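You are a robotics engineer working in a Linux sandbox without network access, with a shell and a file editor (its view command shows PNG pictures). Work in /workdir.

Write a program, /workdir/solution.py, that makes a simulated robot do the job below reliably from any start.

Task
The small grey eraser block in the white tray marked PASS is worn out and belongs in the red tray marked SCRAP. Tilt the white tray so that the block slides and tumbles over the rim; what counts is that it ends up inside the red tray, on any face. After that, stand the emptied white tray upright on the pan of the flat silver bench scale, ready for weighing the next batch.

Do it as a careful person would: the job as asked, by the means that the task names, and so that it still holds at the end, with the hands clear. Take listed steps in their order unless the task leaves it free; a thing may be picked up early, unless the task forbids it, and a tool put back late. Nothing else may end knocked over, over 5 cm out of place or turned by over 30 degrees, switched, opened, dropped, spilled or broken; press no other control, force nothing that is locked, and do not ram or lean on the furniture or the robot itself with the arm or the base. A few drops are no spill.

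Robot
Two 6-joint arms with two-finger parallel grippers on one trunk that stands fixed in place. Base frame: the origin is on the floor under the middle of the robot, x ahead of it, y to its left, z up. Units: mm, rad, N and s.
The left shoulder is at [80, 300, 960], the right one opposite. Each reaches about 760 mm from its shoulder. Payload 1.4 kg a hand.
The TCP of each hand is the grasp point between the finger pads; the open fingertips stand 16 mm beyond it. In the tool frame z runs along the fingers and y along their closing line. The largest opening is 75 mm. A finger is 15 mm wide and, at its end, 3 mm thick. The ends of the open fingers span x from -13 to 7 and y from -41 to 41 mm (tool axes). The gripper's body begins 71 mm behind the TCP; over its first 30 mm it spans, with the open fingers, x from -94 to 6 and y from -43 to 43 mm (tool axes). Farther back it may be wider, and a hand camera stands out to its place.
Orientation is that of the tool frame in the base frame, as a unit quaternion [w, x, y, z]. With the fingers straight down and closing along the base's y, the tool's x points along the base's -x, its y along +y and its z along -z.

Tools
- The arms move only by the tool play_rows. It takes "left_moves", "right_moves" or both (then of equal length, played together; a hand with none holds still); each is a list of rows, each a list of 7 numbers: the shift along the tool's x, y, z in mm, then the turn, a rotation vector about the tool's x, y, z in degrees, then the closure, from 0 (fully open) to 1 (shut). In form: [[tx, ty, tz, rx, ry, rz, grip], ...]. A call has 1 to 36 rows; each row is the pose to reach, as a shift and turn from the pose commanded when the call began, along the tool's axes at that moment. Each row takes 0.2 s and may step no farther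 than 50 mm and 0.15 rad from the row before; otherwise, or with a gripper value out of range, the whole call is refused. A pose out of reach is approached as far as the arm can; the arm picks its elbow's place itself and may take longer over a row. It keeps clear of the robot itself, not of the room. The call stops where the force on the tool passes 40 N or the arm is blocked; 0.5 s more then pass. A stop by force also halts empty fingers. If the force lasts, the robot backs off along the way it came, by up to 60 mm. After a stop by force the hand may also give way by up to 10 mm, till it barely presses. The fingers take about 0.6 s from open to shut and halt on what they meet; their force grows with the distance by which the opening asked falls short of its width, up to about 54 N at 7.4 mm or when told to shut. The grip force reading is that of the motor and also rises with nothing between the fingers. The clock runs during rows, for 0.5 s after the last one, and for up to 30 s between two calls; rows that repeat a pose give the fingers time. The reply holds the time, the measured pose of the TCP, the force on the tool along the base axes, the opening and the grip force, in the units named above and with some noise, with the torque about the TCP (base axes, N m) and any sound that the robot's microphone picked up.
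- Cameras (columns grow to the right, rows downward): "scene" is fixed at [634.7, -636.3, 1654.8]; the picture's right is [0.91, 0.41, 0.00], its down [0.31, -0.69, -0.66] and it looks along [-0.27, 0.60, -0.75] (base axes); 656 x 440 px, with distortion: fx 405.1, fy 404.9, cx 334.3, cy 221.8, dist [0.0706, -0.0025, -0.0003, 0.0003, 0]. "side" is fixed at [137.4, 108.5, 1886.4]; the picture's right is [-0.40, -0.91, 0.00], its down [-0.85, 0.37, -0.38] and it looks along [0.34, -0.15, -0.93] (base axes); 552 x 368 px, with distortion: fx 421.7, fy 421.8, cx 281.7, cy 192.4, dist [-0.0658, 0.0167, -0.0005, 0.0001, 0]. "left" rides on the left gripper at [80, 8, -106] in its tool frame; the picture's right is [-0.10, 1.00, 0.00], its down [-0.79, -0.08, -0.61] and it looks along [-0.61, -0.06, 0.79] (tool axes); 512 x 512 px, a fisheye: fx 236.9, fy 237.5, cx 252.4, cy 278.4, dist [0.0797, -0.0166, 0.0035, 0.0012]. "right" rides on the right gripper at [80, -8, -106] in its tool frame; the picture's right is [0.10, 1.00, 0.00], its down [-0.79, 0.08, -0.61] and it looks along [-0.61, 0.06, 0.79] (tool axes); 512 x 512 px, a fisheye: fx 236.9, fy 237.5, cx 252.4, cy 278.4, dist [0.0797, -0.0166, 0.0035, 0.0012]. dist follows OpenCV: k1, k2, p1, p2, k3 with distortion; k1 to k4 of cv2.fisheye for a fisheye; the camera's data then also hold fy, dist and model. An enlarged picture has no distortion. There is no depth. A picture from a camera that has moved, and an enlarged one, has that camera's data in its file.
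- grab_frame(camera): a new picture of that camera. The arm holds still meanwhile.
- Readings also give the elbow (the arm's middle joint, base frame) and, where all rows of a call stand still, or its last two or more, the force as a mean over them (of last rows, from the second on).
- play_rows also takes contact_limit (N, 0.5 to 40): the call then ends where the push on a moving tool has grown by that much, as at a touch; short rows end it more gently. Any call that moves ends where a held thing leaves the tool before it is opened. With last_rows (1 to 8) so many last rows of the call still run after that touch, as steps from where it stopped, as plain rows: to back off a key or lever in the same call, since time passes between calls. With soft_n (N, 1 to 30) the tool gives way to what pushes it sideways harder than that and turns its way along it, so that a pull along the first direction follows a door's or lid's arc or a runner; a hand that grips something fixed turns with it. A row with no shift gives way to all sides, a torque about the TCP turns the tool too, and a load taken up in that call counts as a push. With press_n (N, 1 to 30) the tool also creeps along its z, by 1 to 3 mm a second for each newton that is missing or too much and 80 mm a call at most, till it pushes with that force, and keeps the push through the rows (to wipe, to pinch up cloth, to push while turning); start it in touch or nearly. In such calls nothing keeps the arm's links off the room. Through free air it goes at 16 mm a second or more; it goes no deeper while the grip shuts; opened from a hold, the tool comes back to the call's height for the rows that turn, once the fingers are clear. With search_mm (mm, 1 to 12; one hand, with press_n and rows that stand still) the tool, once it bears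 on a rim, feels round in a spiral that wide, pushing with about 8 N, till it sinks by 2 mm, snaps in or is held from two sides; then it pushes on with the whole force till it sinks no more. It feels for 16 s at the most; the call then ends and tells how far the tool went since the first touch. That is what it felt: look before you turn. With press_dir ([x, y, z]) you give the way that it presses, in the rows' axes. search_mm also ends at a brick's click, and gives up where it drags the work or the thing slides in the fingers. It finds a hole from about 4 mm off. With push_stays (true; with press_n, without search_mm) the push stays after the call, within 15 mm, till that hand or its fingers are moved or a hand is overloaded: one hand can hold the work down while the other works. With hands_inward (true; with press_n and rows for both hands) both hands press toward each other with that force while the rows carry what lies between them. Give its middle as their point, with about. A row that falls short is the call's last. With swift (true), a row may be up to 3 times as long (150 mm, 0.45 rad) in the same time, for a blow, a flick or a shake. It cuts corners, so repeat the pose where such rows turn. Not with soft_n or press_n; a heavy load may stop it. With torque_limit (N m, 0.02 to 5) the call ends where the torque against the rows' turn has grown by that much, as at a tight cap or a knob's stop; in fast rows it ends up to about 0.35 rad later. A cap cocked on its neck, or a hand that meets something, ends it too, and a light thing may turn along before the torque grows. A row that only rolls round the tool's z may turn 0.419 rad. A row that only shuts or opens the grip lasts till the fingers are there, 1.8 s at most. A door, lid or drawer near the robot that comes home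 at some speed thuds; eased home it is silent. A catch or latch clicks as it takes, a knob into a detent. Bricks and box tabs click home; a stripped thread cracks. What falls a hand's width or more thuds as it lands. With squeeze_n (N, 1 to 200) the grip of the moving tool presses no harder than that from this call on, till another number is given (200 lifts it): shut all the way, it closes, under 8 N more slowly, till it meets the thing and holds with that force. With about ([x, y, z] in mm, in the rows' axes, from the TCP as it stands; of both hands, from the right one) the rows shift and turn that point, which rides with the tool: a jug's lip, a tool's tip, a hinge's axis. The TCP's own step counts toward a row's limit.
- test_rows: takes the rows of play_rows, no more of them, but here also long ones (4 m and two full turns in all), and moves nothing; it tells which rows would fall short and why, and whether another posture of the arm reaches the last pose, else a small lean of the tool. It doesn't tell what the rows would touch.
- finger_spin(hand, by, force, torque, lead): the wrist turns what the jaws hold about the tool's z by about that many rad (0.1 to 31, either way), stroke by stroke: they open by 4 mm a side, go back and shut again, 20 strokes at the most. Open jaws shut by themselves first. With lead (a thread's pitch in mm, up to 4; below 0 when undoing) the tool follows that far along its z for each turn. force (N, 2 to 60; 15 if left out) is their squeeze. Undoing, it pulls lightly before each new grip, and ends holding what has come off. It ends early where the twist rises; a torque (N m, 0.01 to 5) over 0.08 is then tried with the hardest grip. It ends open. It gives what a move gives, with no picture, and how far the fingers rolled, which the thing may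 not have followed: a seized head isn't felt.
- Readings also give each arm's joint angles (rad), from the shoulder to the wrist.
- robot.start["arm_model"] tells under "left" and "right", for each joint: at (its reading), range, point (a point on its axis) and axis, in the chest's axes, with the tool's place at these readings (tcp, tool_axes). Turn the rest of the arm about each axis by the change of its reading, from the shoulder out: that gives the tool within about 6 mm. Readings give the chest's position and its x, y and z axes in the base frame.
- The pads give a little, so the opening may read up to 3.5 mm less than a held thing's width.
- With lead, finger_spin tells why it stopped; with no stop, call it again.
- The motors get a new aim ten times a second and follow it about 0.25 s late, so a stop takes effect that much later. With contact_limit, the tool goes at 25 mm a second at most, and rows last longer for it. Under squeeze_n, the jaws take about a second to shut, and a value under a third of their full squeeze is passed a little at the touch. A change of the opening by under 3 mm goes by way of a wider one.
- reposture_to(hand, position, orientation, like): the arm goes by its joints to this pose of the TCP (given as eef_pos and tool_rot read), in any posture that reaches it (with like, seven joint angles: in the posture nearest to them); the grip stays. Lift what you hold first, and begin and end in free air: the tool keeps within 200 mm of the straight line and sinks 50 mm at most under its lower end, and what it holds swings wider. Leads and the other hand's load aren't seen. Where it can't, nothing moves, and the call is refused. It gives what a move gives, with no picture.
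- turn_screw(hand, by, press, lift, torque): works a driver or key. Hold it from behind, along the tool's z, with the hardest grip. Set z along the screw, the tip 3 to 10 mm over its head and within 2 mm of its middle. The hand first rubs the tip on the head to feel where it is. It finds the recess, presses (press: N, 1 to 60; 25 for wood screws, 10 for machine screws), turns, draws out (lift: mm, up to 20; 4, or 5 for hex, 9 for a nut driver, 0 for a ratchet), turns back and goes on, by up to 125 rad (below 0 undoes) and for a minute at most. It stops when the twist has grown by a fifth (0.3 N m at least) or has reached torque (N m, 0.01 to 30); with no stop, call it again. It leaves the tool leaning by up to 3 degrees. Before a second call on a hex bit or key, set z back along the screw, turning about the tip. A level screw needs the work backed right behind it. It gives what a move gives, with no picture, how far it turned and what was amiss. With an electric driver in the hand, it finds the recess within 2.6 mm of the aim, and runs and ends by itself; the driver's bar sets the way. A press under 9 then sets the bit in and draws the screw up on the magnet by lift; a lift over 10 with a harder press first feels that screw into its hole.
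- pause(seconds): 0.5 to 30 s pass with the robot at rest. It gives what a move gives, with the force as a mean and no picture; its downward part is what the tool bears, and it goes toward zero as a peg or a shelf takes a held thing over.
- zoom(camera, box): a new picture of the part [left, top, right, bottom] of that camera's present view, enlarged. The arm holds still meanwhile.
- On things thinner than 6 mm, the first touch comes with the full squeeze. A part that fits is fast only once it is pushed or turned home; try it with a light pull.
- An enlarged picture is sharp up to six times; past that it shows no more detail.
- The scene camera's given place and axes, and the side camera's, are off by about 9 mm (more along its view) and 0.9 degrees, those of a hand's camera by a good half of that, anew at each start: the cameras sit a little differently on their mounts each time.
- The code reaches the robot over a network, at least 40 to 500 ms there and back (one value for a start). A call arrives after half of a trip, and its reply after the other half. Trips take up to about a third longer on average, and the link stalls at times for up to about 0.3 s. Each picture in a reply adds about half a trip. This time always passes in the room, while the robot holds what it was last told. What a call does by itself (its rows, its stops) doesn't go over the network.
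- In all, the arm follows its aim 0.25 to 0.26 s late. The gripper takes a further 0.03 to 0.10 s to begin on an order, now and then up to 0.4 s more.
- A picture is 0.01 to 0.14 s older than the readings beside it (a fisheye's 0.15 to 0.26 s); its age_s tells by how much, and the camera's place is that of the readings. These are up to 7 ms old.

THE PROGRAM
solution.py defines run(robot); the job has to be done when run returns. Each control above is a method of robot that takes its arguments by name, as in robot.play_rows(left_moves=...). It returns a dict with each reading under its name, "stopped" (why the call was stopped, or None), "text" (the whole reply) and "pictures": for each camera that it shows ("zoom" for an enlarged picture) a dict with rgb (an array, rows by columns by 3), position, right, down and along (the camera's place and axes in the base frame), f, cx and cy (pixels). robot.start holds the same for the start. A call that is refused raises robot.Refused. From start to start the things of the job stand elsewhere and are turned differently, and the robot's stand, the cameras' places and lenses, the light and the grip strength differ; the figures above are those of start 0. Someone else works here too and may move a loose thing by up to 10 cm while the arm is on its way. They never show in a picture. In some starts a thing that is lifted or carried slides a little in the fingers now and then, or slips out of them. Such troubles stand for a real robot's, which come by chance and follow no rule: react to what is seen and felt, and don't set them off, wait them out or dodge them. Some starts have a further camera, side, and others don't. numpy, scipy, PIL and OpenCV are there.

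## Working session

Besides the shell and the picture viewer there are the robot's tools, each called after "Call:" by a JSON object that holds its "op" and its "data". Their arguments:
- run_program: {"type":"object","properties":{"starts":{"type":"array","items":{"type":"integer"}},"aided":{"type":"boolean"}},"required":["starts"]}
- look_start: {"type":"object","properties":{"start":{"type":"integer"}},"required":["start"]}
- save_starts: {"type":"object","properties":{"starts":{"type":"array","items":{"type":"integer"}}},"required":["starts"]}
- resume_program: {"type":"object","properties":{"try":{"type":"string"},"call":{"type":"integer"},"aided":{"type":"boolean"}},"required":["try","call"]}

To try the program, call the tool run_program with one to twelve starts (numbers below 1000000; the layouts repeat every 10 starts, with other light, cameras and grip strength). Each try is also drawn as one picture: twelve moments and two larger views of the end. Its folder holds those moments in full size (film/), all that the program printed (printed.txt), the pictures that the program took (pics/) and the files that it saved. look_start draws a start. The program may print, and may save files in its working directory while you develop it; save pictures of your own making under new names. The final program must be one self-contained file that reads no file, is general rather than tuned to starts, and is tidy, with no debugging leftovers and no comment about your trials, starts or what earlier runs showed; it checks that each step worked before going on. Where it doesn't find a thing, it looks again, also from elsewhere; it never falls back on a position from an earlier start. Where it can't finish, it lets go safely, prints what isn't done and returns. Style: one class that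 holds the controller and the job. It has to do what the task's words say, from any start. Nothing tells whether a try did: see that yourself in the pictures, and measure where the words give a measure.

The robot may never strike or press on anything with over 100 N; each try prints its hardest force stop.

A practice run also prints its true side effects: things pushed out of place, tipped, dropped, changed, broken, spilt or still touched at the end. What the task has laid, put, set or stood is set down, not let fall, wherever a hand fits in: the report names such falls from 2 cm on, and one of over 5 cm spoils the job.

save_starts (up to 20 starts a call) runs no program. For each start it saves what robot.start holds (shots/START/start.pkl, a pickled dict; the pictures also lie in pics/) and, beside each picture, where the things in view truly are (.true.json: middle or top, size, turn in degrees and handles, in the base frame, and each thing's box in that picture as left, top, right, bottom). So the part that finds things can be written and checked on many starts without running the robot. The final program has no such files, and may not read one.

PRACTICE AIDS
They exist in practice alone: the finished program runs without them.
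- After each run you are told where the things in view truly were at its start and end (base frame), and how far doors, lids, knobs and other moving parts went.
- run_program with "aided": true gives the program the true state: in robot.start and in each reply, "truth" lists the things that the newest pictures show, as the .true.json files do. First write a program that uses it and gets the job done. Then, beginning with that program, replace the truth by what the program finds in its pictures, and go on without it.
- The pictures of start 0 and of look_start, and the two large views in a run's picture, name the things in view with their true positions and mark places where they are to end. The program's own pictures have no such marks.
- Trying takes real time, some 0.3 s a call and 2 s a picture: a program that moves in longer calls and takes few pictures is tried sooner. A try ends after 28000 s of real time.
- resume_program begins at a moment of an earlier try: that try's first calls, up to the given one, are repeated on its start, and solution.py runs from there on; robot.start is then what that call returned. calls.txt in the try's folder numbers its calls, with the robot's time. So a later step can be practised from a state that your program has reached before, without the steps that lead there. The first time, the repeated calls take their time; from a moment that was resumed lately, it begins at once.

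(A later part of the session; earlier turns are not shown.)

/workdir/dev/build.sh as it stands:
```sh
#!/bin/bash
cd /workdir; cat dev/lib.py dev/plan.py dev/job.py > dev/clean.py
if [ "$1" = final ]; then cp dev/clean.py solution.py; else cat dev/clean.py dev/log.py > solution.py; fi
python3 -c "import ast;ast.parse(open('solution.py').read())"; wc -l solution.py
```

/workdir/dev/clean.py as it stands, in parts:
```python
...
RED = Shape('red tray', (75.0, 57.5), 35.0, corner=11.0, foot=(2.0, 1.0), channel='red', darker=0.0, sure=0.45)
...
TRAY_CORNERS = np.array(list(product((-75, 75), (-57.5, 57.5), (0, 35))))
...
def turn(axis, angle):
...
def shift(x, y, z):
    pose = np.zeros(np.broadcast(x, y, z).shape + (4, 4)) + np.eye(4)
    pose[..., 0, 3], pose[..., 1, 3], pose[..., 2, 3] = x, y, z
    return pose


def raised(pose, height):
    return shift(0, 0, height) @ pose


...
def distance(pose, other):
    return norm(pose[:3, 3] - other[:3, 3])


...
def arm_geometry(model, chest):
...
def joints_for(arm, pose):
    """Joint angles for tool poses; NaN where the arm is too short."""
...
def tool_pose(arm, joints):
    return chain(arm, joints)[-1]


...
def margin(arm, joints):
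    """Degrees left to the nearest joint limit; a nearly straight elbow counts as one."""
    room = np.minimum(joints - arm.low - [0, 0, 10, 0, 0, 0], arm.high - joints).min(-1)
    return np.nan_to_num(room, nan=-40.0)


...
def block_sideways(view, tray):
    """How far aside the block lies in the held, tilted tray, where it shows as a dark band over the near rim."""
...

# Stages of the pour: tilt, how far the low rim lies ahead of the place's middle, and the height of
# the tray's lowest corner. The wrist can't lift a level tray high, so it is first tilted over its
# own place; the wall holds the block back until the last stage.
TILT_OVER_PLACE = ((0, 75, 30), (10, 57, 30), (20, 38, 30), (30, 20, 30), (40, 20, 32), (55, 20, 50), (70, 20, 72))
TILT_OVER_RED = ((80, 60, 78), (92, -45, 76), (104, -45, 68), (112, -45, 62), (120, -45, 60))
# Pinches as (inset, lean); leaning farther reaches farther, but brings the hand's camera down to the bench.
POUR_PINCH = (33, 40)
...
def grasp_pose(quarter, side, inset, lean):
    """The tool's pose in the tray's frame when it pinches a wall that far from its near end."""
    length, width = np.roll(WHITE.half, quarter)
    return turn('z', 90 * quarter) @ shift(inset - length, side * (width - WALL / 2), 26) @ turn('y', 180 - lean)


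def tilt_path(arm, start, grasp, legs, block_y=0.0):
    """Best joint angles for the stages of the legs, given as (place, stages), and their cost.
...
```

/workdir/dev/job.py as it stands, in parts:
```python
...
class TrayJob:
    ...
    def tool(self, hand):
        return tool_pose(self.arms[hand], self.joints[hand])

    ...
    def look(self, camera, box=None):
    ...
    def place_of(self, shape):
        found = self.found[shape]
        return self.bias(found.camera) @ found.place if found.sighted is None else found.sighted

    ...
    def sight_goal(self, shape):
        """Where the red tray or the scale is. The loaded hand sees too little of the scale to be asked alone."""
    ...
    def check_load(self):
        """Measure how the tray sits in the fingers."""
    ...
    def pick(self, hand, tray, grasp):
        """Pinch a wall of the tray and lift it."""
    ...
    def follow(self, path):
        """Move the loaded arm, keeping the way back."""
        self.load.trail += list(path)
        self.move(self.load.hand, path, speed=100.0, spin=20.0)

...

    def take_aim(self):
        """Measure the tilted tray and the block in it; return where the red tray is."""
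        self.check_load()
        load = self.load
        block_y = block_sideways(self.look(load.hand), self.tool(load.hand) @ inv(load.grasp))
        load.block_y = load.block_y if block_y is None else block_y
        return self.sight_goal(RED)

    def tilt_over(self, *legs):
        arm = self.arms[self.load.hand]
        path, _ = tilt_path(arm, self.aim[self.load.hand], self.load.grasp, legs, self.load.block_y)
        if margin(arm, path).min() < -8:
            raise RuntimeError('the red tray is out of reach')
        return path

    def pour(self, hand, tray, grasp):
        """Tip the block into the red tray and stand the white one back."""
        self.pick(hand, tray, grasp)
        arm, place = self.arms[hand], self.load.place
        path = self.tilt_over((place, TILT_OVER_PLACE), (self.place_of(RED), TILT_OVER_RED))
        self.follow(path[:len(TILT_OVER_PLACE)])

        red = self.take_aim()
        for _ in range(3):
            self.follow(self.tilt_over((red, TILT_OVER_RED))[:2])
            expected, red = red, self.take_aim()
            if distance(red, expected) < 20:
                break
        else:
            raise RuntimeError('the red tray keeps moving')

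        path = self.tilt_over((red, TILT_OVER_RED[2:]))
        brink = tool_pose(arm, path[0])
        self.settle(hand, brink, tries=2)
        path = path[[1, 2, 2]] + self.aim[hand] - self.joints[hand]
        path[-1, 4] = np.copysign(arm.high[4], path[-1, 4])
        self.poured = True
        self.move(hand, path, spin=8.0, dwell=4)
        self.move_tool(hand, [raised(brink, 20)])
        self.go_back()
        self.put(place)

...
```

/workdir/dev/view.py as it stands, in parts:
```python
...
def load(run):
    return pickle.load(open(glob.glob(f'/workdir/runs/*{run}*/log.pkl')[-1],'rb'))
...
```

```bash
cd /workdir && cat dev/log.py; echo ------; cat /tmp/u2.py; echo -----; cat /tmp/t9.py; echo ----; cat /tmp/r1.py; echo; cat dev/sum.py dev/view.py /tmp/p.py /tmp/m.py; ls runs
```

```text
# ---- DEV LOGGING
import pickle, time as _time, traceback, inspect
np.set_printoptions(precision=1, suppress=True, linewidth=170)
LOG = []; STATE = {}
_fit, _run = fit, run
def _slim(view):
    return {k: v for k, v in view.items() if k not in ('light', 'red', 'r', 'g', 'b')}
def _where():
    return '<'.join(f.function for f in inspect.stack(0)[2:9] if f.function not in ('run', 'recognise', '<genexpr>', '<listcomp>', '_job', 'look_past_load', 'sight_tray', '<module>', '_run_code', '_run_module_as_main'))
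def fit(view, shape, guess, pivot, doubt, reach):
    pose, support = _fit(view, shape, guess, pivot, doubt, reach)
    w = _where()
    if view['rgb'].shape[0] not in (440, 368) or 'dist' not in view or view.get('dist') is None:
        lk = max(likeness(view, shape, pose), likeness(view, shape, pose @ turn('z', 180)))
        LOG.append(dict(kind='fit', where=w, view=_slim(view), shape=shape.name, guess=guess, pivot=pivot, doubt=doubt, reach=reach, pose=pose, support=support, like=lk, truth=STATE.get('truth'), t=STATE.get('t')))
        d = to_vector(pose @ inv(guess))[3:]
        LOG.append(dict(kind='text', text=f"{STATE.get('t')} fit {shape.name} {w} sup {support:.2f} like {lk:.2f} at {pose[:3,3]} moved {pose[:3,3]-guess[:3,3]} {d}"))
    return pose, support
_block_in = block_in
def block_in(view, tray):
    b = _block_in(view, tray); LOG.append(dict(kind='text', text=f"{STATE.get('t')} block {_where()} {b}")); return b
_block_sideways = block_sideways
def block_sideways(view, tray):
    b = _block_sideways(view, tray); LOG.append(dict(kind='text', text=f"{STATE.get('t')} sideways {b}")); return b
_sight = TrayJob.sight
def sight(self, hand, shape, guess):
    n = len(LOG); p = _sight(self, hand, shape, guess); fits = [e for e in LOG[n:] if e['kind'] == 'fit']
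    rest = [e for e in LOG[n:] if e['kind'] != 'fit' and ' fit ' not in e.get('text', '')]
    best = max(fits, key=lambda e: e['support'] * e['like'] + 0.04 * (e is fits[0])); best['guess'] = guess
    d = to_vector(best['pose'] @ inv(guess))[3:]
    LOG[n:] = rest + [best, dict(kind='text', text=f"{STATE.get('t')} fit {shape.name} {best['where']} sup {best['support']:.2f} like {best['like']:.2f} at {(best['pose'] if p is None else p)[:3,3]} moved {best['pose'][:3,3]-guess[:3,3]} {d} narrow {fits[0]['support']:.2f}")]
    return p
TrayJob.sight = sight
_settle = TrayJob.settle
def settle(self, hand, pose, **kw):
    _settle(self, hand, pose, **kw); LOG.append(dict(kind='text', text=f"{STATE.get('t')} settled {_where()} miss {self.tool(hand)[:3,3]-pose[:3,3]}"))
TrayJob.settle = settle
class Proxy:
    def __init__(s, robot): s._r = robot; s.start = robot.start; s.Refused = robot.Refused
    def __getattr__(s, name):
        def call(**kw):
            rep = getattr(s._r, name)(**kw); w = _where()
            if 'truth' in rep and rep['pictures']: STATE['truth'] = rep['truth']
            if 'time' in rep:
                STATE['t'] = rep['time']; h = kw.get('hand') or ('left' if 'left_moves' in kw else 'right')
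                extra = [l for l in rep['text'].split('\n') if not l.startswith(('time', 'left_', 'right_', 'chest', 'left joints allow', 'right joints allow', 'truth'))]
                LOG.append(dict(kind='text', text=f"{rep['time']} {name} {w} {h} n={len(kw.get(h + '_moves', []))} at {rep[h + '_eef_pos']} F {rep[h + '_wrist_force']} gap {rep[h + '_finger_gap']} {rep[h + '_finger_force']} {extra or ''}"))
            for k, p in rep['pictures'].items():
                LOG.append(dict(kind='pic', where=w, cam=kw.get('camera'), zoom=k == 'zoom', pic=p, truth=rep.get('truth'), t=STATE.get('t')))
                tr = [(t['name'][:5], t['centre'], t['yaw'], t['tilt']) for t in rep.get('truth', []) if t['name'] in ('deck eraser block', 'parts tray', 'bench scale')]
                LOG.append(dict(kind='text', text=f"   pic {kw.get('camera')} {k} {w} {tr or ''}"))
            return rep
        return call
def run(robot):
    job = TrayJob(Proxy(robot)); t0 = _time.process_time()
    import builtins
    def _print(*a): builtins.print(STATE.get('t'), ' '.join(map(str, a))[:80]); LOG.append(dict(kind='text', text='PRINT ' + ' '.join(map(str, a))))
    globals()['print'] = _print
    try: job.run()
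    finally:
        LOG.append(dict(kind='text', text=f'offsets {[a.offset for a in job.arms.values()]} errors {job.camera_errors} cpu {round(_time.process_time() - t0)}'))
        pickle.dump(dict(start=robot.start, log=LOG, sightings=job.sightings), open('log.pkl', 'wb'))
        open('trace.txt', 'w').write('\n'.join(e['text'] for e in LOG if e['kind'] == 'text') + '\n')
------
import sys,pickle
exec(open('/workdir/dev/clean.py').read())
np.set_printoptions(precision=0,suppress=True,linewidth=200)
st=pickle.load(open('/workdir/shots/0/start.pkl','rb'))
arm=arm_geometry(st['arm_model']['right'],np.array(st['chest position']))
LAY={0:((500,50),(542,-292)),2:((500,0),(602,-306)),3:((500,0),(486,-238)),4:((572,24),(540,-259)),5:((500,-100),(484,-443)),6:((500,-100),(439,-288)),7:((500,-50),(497,-381)),8:((500,0),(562,-283)),9:((450,0),(379,-252)),10:((500,0),(660,-280))}
grasp=grasp_pose(0,1,*POUR_PINCH)
def go(P,R,show=()):
    out=[]
    for k,(w,r) in LAY.items():
        start=shift(*w,900)@turn('z',90 if k!=4 else 135)
        j=joints_for(arm,raised(start,30)@grasp)
        path,cost=tilt_path(arm,j,grasp,[(start,P),(shift(*r,900),R)])
        T=tool_pose(arm,path)@inv(grasp); rolls=np.degrees(np.arcsin(T[:,2,1])); m=margin(arm,path); n=len(P)
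        out.append(f"{k}:{cost:.0f}/{m[n-1]:.0f},{m[n]:.0f}/{rolls[n-1]:.0f},{rolls[n]:.0f}")
        if k in show:
            for q,s,t,ro in zip(path,P+R,T,rolls): print('   ',s,q,round(float(margin(arm,q))),'head',round(yaw_of(t@turn('z',90))-90)%360,'roll',round(ro))
    print(P[-1],R[0],' '.join(out))
go(TILT_OVER_PLACE,TILT_OVER_RED)
for t,h in ((55,56),(58,60),(60,60),(60,66),(62,66),(65,68)):
    go(TILT_OVER_PLACE[:5]+((50,20,44),(t,20,h)),((t,-45,h),(77,-45,72))+TILT_OVER_RED[1:],show=(2,9) if (t,h)==(60,60) else ())
-----
# plan-level simulation over many placements
exec(open('/workdir/dev/view.py').read().split("if __name__")[0])
import time
D=load('011_start44'); L=D['log']
class R: start=D['start']; Refused=KeyError
pic=[e for e in L if e['kind']=='pic' and not e['zoom'] and e['cam']=='side'][0]['pic']
base=make_view(pic,np.eye(4),np.array([[0,0,0,1.]]))
def synth(x0,y0):
    im=np.full(pic['rgb'].shape[:2],4.0,np.float32)
    def poly(P,v): cv2.fillPoly(im,[project(base,np.array(P,float)).round().astype(np.int32)],v)
    poly([(100,-600,900),(x0-115,-600,900),(x0-115,600,900),(100,600,900)],5.)
    for dx,dy,r in ((160,-160,22),(200,-230,18),(250,-170,22),(180,-40,45),(210,100,40)): poly(np.array([x0+dx,y0+dy,900])+r*circle(),3.)
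    return dict(base,light=cv2.GaussianBlur(im,(0,0),.7))
rng=np.random.default_rng(int(sys.argv[1]))
for i in range(int(sys.argv[2])):
    x0,y0=rng.choice([450,500,550,600,650],p=[.2,.3,.2,.2,.1]),rng.choice([-150,-100,-50,0,50,100])
    a=np.radians(rng.uniform(-20,20)); r=rng.uniform(200,350); red=shift(x0+r*np.sin(a),y0-r*np.cos(a),900)@turn('z',rng.uniform(0,180))
    j=TrayJob(R); v=synth(x0,y0); mk=lambda p,b=None: SimpleNamespace(camera='side',view=v,place=p,sighted=None,block=b)
    j.found={RED:mk(red),SCALE:mk(shift(x0-10,y0+230,900)),WHITE:mk(shift(x0,y0,900)@turn('z',90),np.zeros(2))}
    out=[]
    def nudge():
        for _ in range(50):
            a=rng.uniform(0,6.3); r=rng.uniform(30,100); p=shift(r*np.cos(a),r*np.sin(a),0)@j.place_of(WHITE)@turn('z',rng.uniform(-20,20))
            pts=ring(WHITE,p,3)
            if p[0,3]>x0-60 and not any(covers(s,j.place_of(s),pts).any() for s in (RED,SCALE)): j.found[WHITE].place=p; out.append(f'N({p[0,3]:.0f},{p[1,3]:.0f})'); return
    def rel(h,t,g,goal): j.found[WHITE].place=goal; out.append(f'R{h[0]}')
    def pour(h,t,g): j.poured=True; j.found[WHITE].block=None; out.append(f'P{h[0]}')
    def weigh(h,t,g,goal): j.set_on_pan=True; out.append(f'W{h[0]}')
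    j.relocate=rel; t=time.time(); k=rng.integers(3)
    if k==0: nudge()
    while not j.poured and len(out)<6 and j.take_step(j.plan_pour,pour): pass
    if k==1: nudge()
    while j.poured and not j.set_on_pan and len(out)<9 and j.take_step(j.plan_weighing,weigh): pass
    if not j.set_on_pan or len(out)>3 or time.time()-t>15: print('OK  ' if j.set_on_pan else 'FAIL',x0,y0,red[:2,3].round(),*out,round(time.time()-t),flush=True)
----
import sys
sys.argv=['x']
src=open('/workdir/dev/view.py').read().split("if __name__")[0]
exec(src)
import os,re
ims=[];labs=[]
for d in sorted(glob.glob('/workdir/runs/01[345]_start*')):
    if not os.path.exists(d+'/log.pkl'): continue
    L=pickle.load(open(d+'/log.pkl','rb'))['log']
    E=[e for e in L if e['kind']=='fit' and e['shape']=='red tray' and e['where'].startswith('sight')]
    out=[]
    for e in E:
        v=full(e['view']); P=outline(RED,e['pose'],v['eye'])[0]
        vis=np.isfinite(seen(v,'red',P))
        out.append(f"t{e['t']} vis {vis.sum()}/{len(P)} sup {e['support']:.2f} mv {np.round(e['pose'][:3,3]-e['guess'][:3,3])}")
    print(os.path.basename(d),' | '.join(out))
    if E: ims.append(drawfit(E[-1])); labs.append(os.path.basename(d))
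sheet(ims[:20],'/tmp/a.png',cols=5,w=390,labels=labs[:20])

import sys,glob,re
for run in sys.argv[1:]:
  for d in sorted(glob.glob(f'/workdir/runs/*{run}*')):
    print('==',d.split('/')[-1]); out=[]; last=None
    try: lines=open(d+'/trace.txt').read().split('\n')
    except OSError: continue
    for l in lines:
        m=re.match(r'(\S+) fit (\w+)( tray)? (\S+) sup (\S+) like (\S+) at (\[.*?\]) moved (\[.*?\]) (\[.*?\])',l)
        if m:
            import numpy as np
            mv=np.linalg.norm(np.array(m[8][1:-1].split(),float)); ro=np.linalg.norm(np.array(m[9][1:-1].split(),float))
            w=m[4].split('<'); k={'find':'F','sight':'S','check_load':'C'}.get(w[0],w[0])
            if k=='F' and w[1]=='survey' and m[2]=='scale' and last!=m[1]: print(' '.join(out)); out=[f'[{m[1]}]']; last=m[1]
            out.append(f'{k}{m[2][0]}:{m[5][1:]}'+('' if k=='C' or m[6]=='1.00' else f'*{m[6][1:]}')+('' if k=='F' else f'({mv:.0f},{ro:.0f})'))
        elif l.startswith('PRINT'): out.append('<<'+l[6:90]+'>>')
    print(' '.join(out))
import sys,pickle,glob
exec(open('/workdir/dev/clean.py').read())
sys.path.insert(0,'/workdir/dev'); from pics import sheet
np.set_printoptions(precision=1,suppress=True,linewidth=170)
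SH={s.name:s for s in (WHITE,RED,SCALE)}
def load(run):
    return pickle.load(open(glob.glob(f'/workdir/runs/*{run}*/log.pkl')[-1],'rb'))
def full(v):
    return make_view(v,v['camera']@inv(make_view(v,np.eye(4),None)['camera']),v['blockers'])
def dots(im,v,P,col,k=1):
    for (u,w) in project(v,P.reshape(-1,3)):
        if abs(u)<4000: cv2.circle(im,(int(round((u+.5)*k-.5)),int(round((w+.5)*k-.5))),1,col,-1)
def drawfit(e,k=1,pose=None):
    v=e['view']; im=cv2.resize(v['rgb'],None,fx=k,fy=k); sh=SH[e['shape']]
    P=outline(sh,e['pose'] if pose is None else pose,v['eye'])[0]; h=hidden(v,P)
    dots(im,v,P[~h],(0,255,255),k) if (~h).any() else 0; dots(im,v,P[h],(0,0,255),k) if h.any() else 0
    return im
if __name__=='__main__':
    L=load(sys.argv[1])['log']; pat=sys.argv[2]; lo,hi=(float(x) for x in sys.argv[3:5]) if len(sys.argv)>4 else (0,1e9)
    import re
    E=[e for e in L if e['kind']=='fit' and re.search(pat,e['shape']+' '+e['where']) and lo<=(e['t'] or 0)<=hi][:20]
    sheet([drawfit(e) for e in E],'/tmp/a.png',cols=min(4,len(E)) if len(E)<13 else 5,w=480 if len(E)<13 else 390,labels=[f"{e['t']} {e['where'][:28]} {e['support']:.2f} {e['like']:.2f}" for e in E])
import sys
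a=sys.argv[1:]; sys.argv=['x']
exec(open('/workdir/dev/view.py').read().split("if __name__")[0])
import re
L=load(a[0])['log']; E=[e for e in L if e['kind']=='pic' and float(a[1])<=e['t']<=float(a[2]) and re.search(a[3],e['cam']+(' zoom ' if e['zoom'] else ' full ')+e['where'])]
print(len(E)); E=E[:20]
sheet([e['pic']['rgb'] for e in E],'/tmp/a.png',cols=4,w=480,labels=[f"{e['t']} {e['cam']} {e['where'][:40]}" for e in E])
import sys,cv2
sys.path.insert(0,'/workdir/dev'); from pics import sheet
fs=sys.argv[2:]
sheet([cv2.imread(f)[...,::-1].copy() for f in fs],'/tmp/a.png',cols=int(sys.argv[1]),w=500,labels=[f[-20:] for f in fs])
002_start3
003_start7
004_start7
005_start7
006_start0
006_start16
006_start4
008_start0
008_start13
008_start25
009_start0
010_start0
010_start19
010_start23
010_start26
010_start35
010_start4
011_start40
011_start42
011_start44
011_start45
012_start43
012_start46
012_start47
012_start48
012_start49
012_start50
012_start52
012_start53
012_start54
012_start55
013_start44
013_start47
013_start55
014_start56
014_start57
014_start58
014_start59
014_start60
014_start62
014_start63
014_start64
014_start65
015_start66
015_start67
015_start68
015_start69
015_start70
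015_start72
015_start73
015_start74
015_start75
016_start76
016_start80
016_start84
017_start77
017_start78
017_start79
017_start82
017_start83
017_start85
017_start86
017_start87
017_start88
017_start89
017_start90
017_start94
018_start79
018_start86
018_start88
019_start86
020_start100
020_start104
020_start109
020_start92
020_start93
020_start95
020_start96
020_start97
020_start98
020_start99
```

```bash
cd /workdir && cp dev/plan.py /tmp/plan_020.py && cp dev/job.py /tmp/job_020.py && cat > /tmp/u3.py <<'EOF'
import sys,pickle
exec(open('/workdir/dev/clean.py').read())
np.set_printoptions(precision=0,suppress=True,linewidth=200)
st=pickle.load(open('/workdir/shots/0/start.pkl','rb'))
arm=arm_geometry(st['arm_model']['right'],np.array(st['chest position']))
LAY={0:((500,50),(542,-292)),2:((500,0),(602,-306)),3:((500,0),(486,-238)),5:((500,-100),(484,-443)),6:((500,-100),(439,-288)),7:((500,-50),(497,-381)),8:((500,0),(562,-283)),9:((450,0),(379,-252)),10:((500,0),(660,-280))}
grasp=grasp_pose(0,1,*POUR_PINCH)
def go(P,R):
    print(P[-2:],R[:3])
    for k,(w,r) in LAY.items():
        start=shift(*w,900)@turn('z',90)
        j=joints_for(arm,raised(start,30)@grasp)
        path,cost=tilt_path(arm,j,grasp,[(start,P),(shift(*r,900),R)])
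        n=len(P); m=margin(arm,path)
        Q=np.linspace(path[n-1],path[n],11); T=tool_pose(arm,Q)@inv(grasp)
        low=(T[:,2,:3]@TRAY_CORNERS.T).min(1)+T[:,2,3]-900
        tilt=np.degrees(np.arccos(T[:,2,2])); roll=np.degrees(np.arcsin(T[:,2,1]))
        print(k,f'cost {cost:.0f}',m,'low',low[::2],'tilt',tilt[::2],'roll',roll[[0,5,10]])
go(TILT_OVER_PLACE,TILT_OVER_RED)
for t,h in ((60,64),(62,66),(62,70)):
    go(TILT_OVER_PLACE[:5]+((50,20,44),(t,20,h)),((t,-45,h),(77,-45,72))+TILT_OVER_RED[1:])
EOF
OMP_NUM_THREADS=1 python3 /tmp/u3.py; grep -h -E "follow<pour|settle<pour|take_aim" runs/020_start100/trace.txt | cut -c1-220
```

```text
((55, 20, 50), (70, 20, 72)) ((80, 60, 78), (92, -45, 76), (104, -45, 68))
0 cost 328 [29. 17.  8.  7.  6. 13. 10.  7.  8. 12. 15.  7.] low [72. 71. 71. 73. 75. 78.] tilt [71. 72. 74. 76. 78. 80.] roll [-16.  -8.   0.]
2 cost 257 [28. 18. 12.  6.  3.  7.  7.  7. 10. 13. 15.  7.] low [72. 72. 73. 74. 76. 78.] tilt [70. 72. 74. 76. 78. 80.] roll [-12. -10.  -8.]
3 cost 275 [28. 18. 12.  6.  3.  9. 15.  8. 17. 16. 15.  7.] low [72. 72. 73. 75. 76. 78.] tilt [71. 72. 74. 76. 78. 80.] roll [-16.  -8.  -0.]
5 cost 200 [25. 19. 11.  7. 10.  8.  9.  7. 17. 17. 15.  7.] low [72. 72. 73. 74. 76. 78.] tilt [70. 72. 74. 76. 78. 80.] roll [-8. -4. -0.]
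6 cost 207 [25. 19. 11.  7. 10.  8. 14.  8. 15. 18. 14.  7.] low [72. 74. 76. 77. 78. 78.] tilt [70. 72. 74. 76. 78. 80.] roll [-12.  -6.  -0.]
7 cost 220 [24. 17. 11.  8.  8.  7. 10.  7. 17. 17. 15.  7.] low [72. 71. 72. 73. 75. 78.] tilt [70. 72. 74. 76. 78. 80.] roll [-12.  -6.   0.]
8 cost 252 [28. 18. 12.  6.  3.  9. 11. 11.  9. 13. 15.  7.] low [72. 72. 73. 75. 76. 78.] tilt [70. 72. 74. 76. 78. 80.] roll [-12.  -8.  -4.]
9 cost 280 [35. 22. 14. 10.  9.  8. 11.  6. 11. 11. 15.  7.] low [72. 79. 83. 84. 82. 78.] tilt [70. 72. 74. 76. 78. 80.] roll [-12.  -6.  -0.]
10 cost 338 [28. 18. 12.  6.  3.  9. 11.  7.  6.  5.  5.  7.] low [72. 73. 74. 75. 77. 78.] tilt [70. 72. 74. 76. 78. 80.] roll [-12. -12. -12.]
((50, 20, 44), (60, 20, 64)) ((60, -45, 64), (77, -45, 72), (92, -45, 76))
0 cost 392 [29. 17.  8.  7.  6. 13. 14.  7.  9.  8. 12. 15.  7.] low [64. 64. 64. 64. 64. 64.] tilt [62. 62. 61. 61. 61. 61.] roll [-20. -16. -12.]
2 cost 342 [28. 18. 12.  6.  3.  7.  8.  6. 11. 10. 13. 15.  7.] low [64. 64. 64. 64. 64. 64.] tilt [61. 61. 61. 61. 61. 61.] roll [-16. -16. -16.]
3 cost 305 [28. 18. 12.  6.  3.  9. 11.  7.  9. 10. 16. 15.  7.] low [64. 64. 65. 65. 64. 64.] tilt [61. 61. 61. 61. 60. 60.] roll [-16. -12.  -8.]
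5 cost 269 [25. 19. 11.  7. 10.  7.  9.  9. 10. 11. 17. 15.  7.] low [64. 64. 64. 64. 64. 64.] tilt [61. 61. 61. 61. 61. 61.] roll [-12. -12. -12.]
6 cost 232 [25. 15. 10.  8. 10.  9.  9.  7.  9. 10.  8. 14.  7.] low [64. 65. 66. 66. 65. 64.] tilt [61. 61. 60. 60. 60. 60.] roll [-12. -10.  -8.]
7 cost 276 [24. 17. 11.  8.  8.  6.  8.  5. 10. 11. 17. 15.  7.] low [64. 64. 64. 64. 64. 64.] tilt [61. 61. 61. 60. 60. 60.] roll [-12. -10.  -8.]
8 cost 322 [28. 18. 12.  6.  3.  9. 10.  5. 10.  9. 13. 15.  7.] low [64. 64. 64. 64. 64. 64.] tilt [61. 61. 61. 61. 61. 61.] roll [-16. -14. -12.]
9 cost 297 [35. 22. 14. 10.  9.  7. 10.  5.  9.  8. 11. 15.  7.] low [64. 68. 70. 70. 68. 64.] tilt [61. 61. 60. 60. 60. 60.] roll [-12.  -8.  -4.]
10 cost 479 [28. 18. 12.  6.  3.  7.  8. 18.  8.  6.  5.  5.  7.] low [64. 63. 63. 63. 63. 64.] tilt [61. 62. 62. 63. 63. 64.] roll [-16. -22. -28.]
((50, 20, 44), (62, 20, 66)) ((62, -45, 66), (77, -45, 72), (92, -45, 76))
0 cost 390 [29. 17.  8.  7.  6. 13. 15.  8. 11.  8. 12. 15.  7.] low [66. 66. 66. 66. 66. 66.] tilt [64. 64. 63. 63. 63. 63.] roll [-20. -16. -12.]
2 cost 331 [28. 18. 12.  6.  3.  9.  6.  7. 11. 10. 13. 15.  7.] low [66. 66. 66. 66. 66. 66.] tilt [63. 63. 63. 63. 63. 63.] roll [-12. -14. -16.]
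3 cost 301 [28. 18. 12.  6.  3.  9. 12.  8.  9. 10. 16. 15.  7.] low [66. 66. 67. 67. 66. 66.] tilt [63. 63. 63. 63. 62. 62.] roll [-16. -12.  -8.]
5 cost 264 [25. 15. 10.  8. 10.  9.  6.  7. 10. 11. 17. 15.  7.] low [66. 66. 66. 66. 66. 66.] tilt [62. 62. 62. 62. 62. 62.] roll [-8. -8. -8.]
6 cost 227 [25. 15. 10.  9. 10.  8. 10.  6.  8. 10.  8. 14.  7.] low [66. 66. 66. 66. 66. 66.] tilt [63. 63. 62. 62. 62. 62.] roll [-12.  -8.  -4.]
7 cost 271 [24. 17. 11.  8.  8.  6.  7.  7. 10. 11. 17. 15.  7.] low [66. 66. 66. 66. 66. 66.] tilt [63. 63. 62. 62. 62. 62.] roll [-12. -10.  -8.]
8 cost 312 [28. 18. 12.  6.  3.  9.  6.  8. 10.  9. 13. 15.  7.] low [66. 66. 66. 66. 66. 66.] tilt [63. 63. 63. 63. 63. 63.] roll [-12. -12. -12.]
9 cost 291 [35. 22. 14. 10.  9.  8.  7.  5.  9.  8. 11. 15.  7.] low [66. 69. 71. 71. 69. 66.] tilt [63. 62. 62. 62. 62. 62.] roll [-12.  -8.  -4.]
10 cost 477 [28. 18. 12.  6.  3.  9.  6.  4.  8.  6.  5.  5.  7.] low [66. 66. 66. 66. 66. 66.] tilt [63. 63. 64. 64. 64. 65.] roll [-12. -18. -24.]
((50, 20, 44), (62, 20, 70)) ((62, -45, 70), (77, -45, 72), (92, -45, 76))
0 cost 391 [29. 17.  8.  7.  6. 13. 12.  8.  9.  8. 12. 15.  7.] low [70. 70. 70. 70. 70. 70.] tilt [64. 64. 63. 63. 63. 63.] roll [-20. -16. -12.]
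2 cost 342 [28. 18. 12.  6.  3.  9.  5.  7. 11. 10. 13. 15.  7.] low [70. 70. 70. 70. 70. 70.] tilt [63. 63. 63. 63. 63. 63.] roll [-12. -14. -16.]
3 cost 303 [28. 18. 12.  6.  3.  9. 12.  7.  9. 10. 16. 15.  7.] low [70. 70. 71. 71. 70. 70.] tilt [63. 63. 63. 63. 62. 62.] roll [-16. -12.  -8.]
5 cost 268 [25. 15. 10.  9. 10.  8. 10.  6. 10. 11. 17. 15.  7.] low [70. 70. 70. 70. 70. 70.] tilt [63. 63. 63. 62. 62. 62.] roll [-12. -10.  -8.]
6 cost 231 [25. 15. 10.  9. 10.  8. 10.  8.  9. 10.  8. 14.  7.] low [70. 71. 72. 72. 71. 70.] tilt [63. 63. 62. 62. 62. 62.] roll [-12. -10.  -8.]
7 cost 273 [24. 17. 11.  8.  8.  6.  7.  7. 10. 11. 17. 15.  7.] low [70. 70. 70. 70. 70. 70.] tilt [63. 63. 62. 62. 62. 62.] roll [-12. -10.  -8.]
8 cost 320 [28. 18. 12.  6.  3.  9. 12.  6. 10.  9. 13. 15.  7.] low [70. 70. 70. 70. 70. 70.] tilt [63. 63. 63. 63. 63. 63.] roll [-16. -14. -12.]
9 cost 296 [35. 22. 14. 10.  9.  8.  7.  5.  9.  8. 11. 15.  7.] low [70. 73. 75. 75. 73. 70.] tilt [63. 63. 62. 62. 62. 62.] roll [-12.  -8.  -4.]
10 cost 479 [28. 18. 12.  6.  3.  7.  9. 17.  8.  6.  5.  5.  7.] low [70. 69. 69. 69. 69. 70.] tilt [63. 64. 64. 65. 65. 66.] roll [-16. -22. -28.]
43.8 play_rows move<follow<pour<take_step right n=27 at [445.4, -44.5, 1026.1] F [1.2, 0.2, 0.2] gap 0.0 39.6 ['stopped in row 15 (right hand): the held thing left the tool; the commanded pose is now the measured one']
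82.3 play_rows move<follow<pour<take_step right n=26 at [443.8, -64.9, 993.4] F [2.4, -0.1, 1.5] gap 0.0 42.0 ['stopped in row 3 (right hand): the held thing left the tool; the commanded pose is now the measured one']
129.0 play_rows move<follow<pour<take_step right n=26 at [471.7, -93.9, 1079.3] F [0.0, 0.3, -1.2] gap 2.2 53.9 
   pic right right look<check_load<take_aim<pour<take_step 
129.0 fit white tray check_load<take_aim<pour<take_step sup 0.54 like 0.00 at [ 512.5  -65.7 1033.5] moved [ 1.4 -2.3 -1.3] [-2.8 -2.6 -0.7]
129.0 fit red tray sight<sight<sight_goal<take_aim<pour<take_step sup 0.64 like 1.00 at [ 530.2 -307.1  903.7] moved [ 3.5 -5.5  8.1] [-0.5 -1.3 -0.7] narrow 0.64
135.3 play_rows move<follow<pour<take_step right n=16 at [505.3, -360.4, 1089.8] F [-5.3, 0.0, -2.4] gap 2.5 53.7 
   pic right right look<check_load<take_aim<pour<take_step 
135.3 fit white tray check_load<take_aim<pour<take_step sup 0.49 like 0.00 at [ 558.1 -373.  1040.7] moved [-0.8 -0.7 -4.1] [ 1.  -0.2  0.3]
135.3 fit red tray sight<sight<sight_goal<take_aim<pour<take_step sup 0.90 like 1.00 at [ 526.5 -306.2  901.7] moved [-2.1  0.2 -0.7] [0.  0.3 0. ] narrow 0.90
137.2 play_rows move<settle<settle<pour<take_step right n=3 at [495.9, -340.6, 1084.5] F [2.4, 0.0, 0.3] gap 2.2 54.4 
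138.1 play_rows move<settle<settle<pour<take_step right n=1 at [494.5, -340.2, 1082.8] F [4.1, 2.8, -1.1] gap 2.2 54.0 
```

```bash
cd /workdir && cat > /tmp/u4.py <<'EOF'
import sys
a=sys.argv[1:]; sys.argv=['x']
exec(open('/workdir/dev/view.py').read().split("if __name__")[0])
import os
for pat in a:
  for d in sorted(glob.glob(f'/workdir/runs/{pat}_start*')):
    if not os.path.exists(d+'/log.pkl'): continue
    L=pickle.load(open(d+'/log.pkl','rb'))['log']
    out=[]
    for e in L:
        if e['kind']=='fit' and e['where'].startswith('check_load<take_aim'):
            T=e['pose']; low=(T[2,:3]@TRAY_CORNERS.T).min()+T[2,3]-900
            out.append(f"[{np.degrees(np.arccos(T[2,2])):.0f}deg r{np.degrees(np.arcsin(T[2,1])):.0f} h{low:.0f}]")
        if e['kind']=='fit' and e['shape']=='red tray' and 'take_aim' in e['where']:
            out.append(f"R{e['support']*e['like']:.2f}({norm((e['pose']-e['guess'])[:2,3]):.0f},{(e['pose']-e['guess'])[2,3]:.0f})")
        if e['kind']=='text' and 'sideways' in e['text']: out.append('y'+e['text'].split()[-1])
    print(os.path.basename(d),*out)
EOF
OMP_NUM_THREADS=1 python3 /tmp/u4.py 020 015
```

```text
020_start100 [72deg r-5 h57] y8.0 R0.64(7,8) [89deg r1 h65] y7.0 R0.90(2,-1)
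020_start104 [71deg r-22 h53] yNone R0.75(7,9) [91deg r-3 h74] yNone R0.90(8,-2)
020_start109 [70deg r-11 h59] y13.0 R0.78(11,8) [90deg r-3 h71] y14.0 R0.88(3,1)
020_start92 [70deg r-6 h59] y12.0 R0.64(5,2) [90deg r-3 h62] y13.0 R0.87(3,-1)
020_start93 [69deg r-10 h62] y11.0 R0.79(18,5) [90deg r-3 h73] y10.0 R0.00(1,-0) R0.77(0,-0)
020_start95 [73deg r-6 h61] y9.0 R0.74(13,-9) [90deg r-3 h71] y12.0 R0.87(6,-2)
020_start96 [70deg r-10 h59] y9.0 R0.83(7,3) [90deg r-3 h72] y9.0 R0.91(4,0)
020_start97 [70deg r-7 h60] y12.0 R0.68(1,-3) [87deg r2 h60] y11.0 R0.00(0,0) R0.78(0,0)
020_start98 [70deg r-10 h55] y12.0 R0.76(6,11) [90deg r-3 h72] y13.0 R0.88(8,-2)
020_start99 [72deg r-10 h55] y11.0 R0.78(12,5) [91deg r-4 h71] y12.0 R0.89(4,1)
015_start66 [69deg r-10 h62] y9.0 R0.82(8,2) [90deg r-3 h71] y9.0 R0.91(4,-0)
015_start67 [70deg r-10 h57] yNone R0.67(4,11) [90deg r-4 h69] y-3.0 R0.89(3,-0)
015_start68 [71deg r-9 h54] y12.0 R0.76(5,2) [91deg r-3 h69] y12.0 R0.89(13,-1)
015_start69 [70deg r-14 h59] y11.0 R0.80(8,-4) [90deg r-3 h70] y11.0 R0.00(0,0) R0.76(0,-1)
015_start70 [71deg r-14 h55] y12.0 R0.62(21,-6) [90deg r-4 h72] y14.0 R0.86(10,3)
015_start72 [69deg r-10 h59] y15.0 R0.54(16,5) [91deg r-7 h68] y15.0 R0.91(2,-1)
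015_start73 [70deg r-10 h60] y15.0 R0.78(7,7) [90deg r0 h70] y15.0 R0.00(0,0) R0.76(5,2)
015_start74 [72deg r-22 h53] y22.0 R0.79(6,0) [89deg r-2 h66] y21.0 R0.89(5,-2)
015_start75 [70deg r-6 h59] y9.0 R0.77(10,8) [90deg r2 h65] y8.0 R0.88(2,-0)
```

```bash
cd /workdir && python3 - <<'EOF'
p='dev/plan.py'; s=open(p).read()
old=s[s.index('# Stages of the pour'):s.index('# Pinches as')]
new='''# Stages of the pour: tilt, how far the low rim lies ahead of the place's middle, and the height of
# the tray's lowest corner. The wrist can't lift a level tray high, so it is first tilted over its
# own place, but only so far that the wall holds the block back whichever face it lies on.
TILT_OVER_PLACE = ((0, 75, 30), (10, 57, 30), (20, 38, 30), (30, 20, 30), (40, 20, 32), (50, 20, 46), (62, 20, 70))
TILT_OVER_RED = ((62, -45, 77), (77, -45, 77), (92, -45, 76), (104, -45, 68), (112, -45, 62), (120, -45, 60))
'''
s=s.replace(old,new); open(p,'w').write(s)
p='dev/job.py'; s=open(p).read()
old=s[s.index('    def take_aim(self):'):s.index('        brink = tool_pose(arm, path[0])')]
new='''    def take_aim(self):
        """Measure the tilted tray and the block in it; return where the red tray is."""
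        self.check_load()
        load = self.load
        block_y = block_sideways(self.look(load.hand), self.tool(load.hand) @ inv(load.grasp))
        load.block_y = load.block_y if block_y is None else block_y
        return self.sight_goal(RED)

    def tilt_over(self, *legs):
        arm = self.arms[self.load.hand]
        path, _ = tilt_path(arm, self.aim[self.load.hand], self.load.grasp, legs, self.load.block_y)
        if margin(arm, path).min() < -8:
            raise RuntimeError('the red tray is out of reach')
        return path

    def close_in(self, stages, count):
        """Take the first few of the stages over the red tray, and anew if that then proves to stand elsewhere."""
        for _ in range(3):
            red = self.place_of(RED)
            self.follow(self.tilt_over((red, stages))[:count])
            if distance(self.take_aim(), red) < 20:
                return
        raise RuntimeError('the red tray keeps moving')

    def pour(self, hand, tray, grasp):
        """Tip the block into the red tray and stand the white one back."""
        self.pick(hand, tray, grasp)
        arm, place = self.arms[hand], self.load.place
        path = self.tilt_over((place, TILT_OVER_PLACE), (self.place_of(RED), TILT_OVER_RED))
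        self.follow(path[:len(TILT_OVER_PLACE)])
        self.take_aim()
        self.close_in(TILT_OVER_RED, 1)
        self.close_in(TILT_OVER_RED[1:], 2)

        path = self.tilt_over((self.place_of(RED), TILT_OVER_RED[3:]))
'''
s=s.replace(old,new); open(p,'w').write(s)
EOF
dev/build.sh; sed -i 's/^for t,h in.*//; s/^    go(TILT_OVER_PLACE\[:5\].*//' /tmp/u3.py; OMP_NUM_THREADS=1 python3 /tmp/u3.py; awk 'length>120' dev/clean.py
(OMP_NUM_THREADS=1 timeout 500 python3 /tmp/t9.py 1 40 > /tmp/o1.txt 2>&1 & OMP_NUM_THREADS=1 timeout 500 python3 /tmp/t9.py 2 40 > /tmp/o2.txt 2>&1; wait); cat /tmp/o1.txt /tmp/o2.txt
```

```text
1099 solution.py
((50, 20, 46), (62, 20, 70)) ((62, -45, 77), (77, -45, 77), (92, -45, 76))
0 cost 395 [29. 17.  8.  7.  6. 12.  7.  6.  7. 10. 16. 15.  7.] low [70. 72. 74. 75. 76. 77.] tilt [63. 63. 63. 63. 63. 63.] roll [-16. -14. -12.]
2 cost 345 [28. 18. 12.  6.  3.  8.  9. 12. 11. 10. 13. 15.  7.] low [70. 71. 73. 74. 76. 77.] tilt [63. 63. 63. 64. 64. 64.] roll [-16. -18. -20.]
3 cost 310 [28. 18. 12.  6.  3.  8. 12.  6.  9. 10. 16. 15.  7.] low [70. 72. 73. 75. 76. 77.] tilt [63. 63. 63. 63. 63. 62.] roll [-16. -12.  -8.]
5 cost 270 [25. 15. 10.  9. 10.  8. 10.  8. 10. 11. 17. 15.  7.] low [70. 71. 73. 74. 76. 77.] tilt [63. 63. 63. 63. 63. 63.] roll [-12. -12. -12.]
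6 cost 233 [25. 15. 10.  9. 10.  8. 10.  6.  8. 10.  8. 14.  7.] low [70. 73. 75. 76. 77. 77.] tilt [63. 63. 62. 62. 62. 62.] roll [-12. -10.  -8.]
7 cost 285 [24. 17. 11.  8.  8.  5.  7.  8. 10. 11. 17. 15.  7.] low [70. 72. 74. 75. 76. 77.] tilt [63. 63. 63. 63. 63. 63.] roll [-12. -12. -12.]
8 cost 321 [28. 18. 12.  6.  3.  8.  9.  9. 10.  9. 13. 15.  7.] low [70. 72. 73. 74. 76. 77.] tilt [63. 63. 63. 63. 63. 63.] roll [-16. -16. -16.]
9 cost 299 [35. 22. 14. 10.  9.  7.  7.  4.  7.  8. 11. 15.  7.] low [70. 75. 78. 79. 79. 77.] tilt [63. 63. 62. 62. 62. 62.] roll [-12.  -8.  -4.]
10 cost 482 [28. 18. 12.  6.  3.  8.  9. 14.  6.  6.  5.  5.  7.] low [70. 71. 72. 73. 75. 77.] tilt [63. 64. 64. 65. 65. 66.] roll [-16. -22. -28.]
OK   600 100 [ 562. -216.] Rl Pr N(542,31) Wl 15
OK   500 0 [ 542. -238.] N(597,-10) Rr Pr Wl 1
OK   550 100 [ 469. -236.] N(605,149) Rl Pr Wl 25
Trouble: no arm reaches far enough.
FAIL 600 -150 [ 667. -445.] N(678,-106) 54
OK   600 -100 [ 568. -299.] Rr Pr N(620,-89) Rr Wl 2
Trouble: no arm reaches far enough.
FAIL 600 50 [ 613. -153.] N(677,8) 17
OK   550 -100 [ 593. -328.] N(631,-66) Rr Pr Rr Wl 2
OK   500 50 [ 530. -175.] N(548,52) Rl Pr Wl 1
Trouble: no arm reaches far enough.
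FAIL 650 -50 [ 603. -374.] Rr Pr N(626,-173) 20
Trouble: no arm reaches far enough.
FAIL 650 100 [ 583. -145.] N(611,71) 28
OK   500 0 [ 550. -293.] N(559,13) Rl Pr Wl 1
OK   500 0 [ 547. -204.] N(581,-18) Rl Pr Wl 0
OK   450 -150 [ 445. -364.] N(426,-172) Rr Pr Wr 2
OK   550 50 [ 535. -236.] Rl Pr N(498,95) Wl 1
Trouble: no arm reaches far enough.
FAIL 650 100 [ 633. -127.] 13
OK   550 50 [ 616. -207.] Rl Pr N(532,-0) Wl 1
OK   500 -100 [ 403. -390.] N(572,-152) Rr Pr Wr 0
Trouble: no arm reaches far enough.
FAIL 650 50 [ 698. -207.] N(670,88) 6
OK   450 -150 [ 500. -359.] N(527,-180) Rr Pr Wr 0
Trouble: no arm reaches far enough.
FAIL 650 -100 [ 568. -330.] Rr Pr 14
OK   600 0 [ 494. -331.] N(586,30) Rl Pr Wl 1
Trouble: no arm reaches far enough.
FAIL 650 50 [ 582. -178.] N(604,90) 7
OK   600 50 [ 653. -205.] Rl Pr N(632,-56) Rr Wl 6
OK   500 -50 [ 536. -391.] N(571,-91) Rr Pr Wl 0
OK   450 -100 [ 353. -410.] N(535,-92) Rr Pr Wr 0
Trouble: no arm reaches far enough.
FAIL 650 100 [ 685. -133.] N(649,67) 9
OK   600 -100 [ 549. -317.] Rr Pr Rr Wl 2
OK   600 0 [ 625. -231.] Rl Pr N(542,56) Wl 0
```

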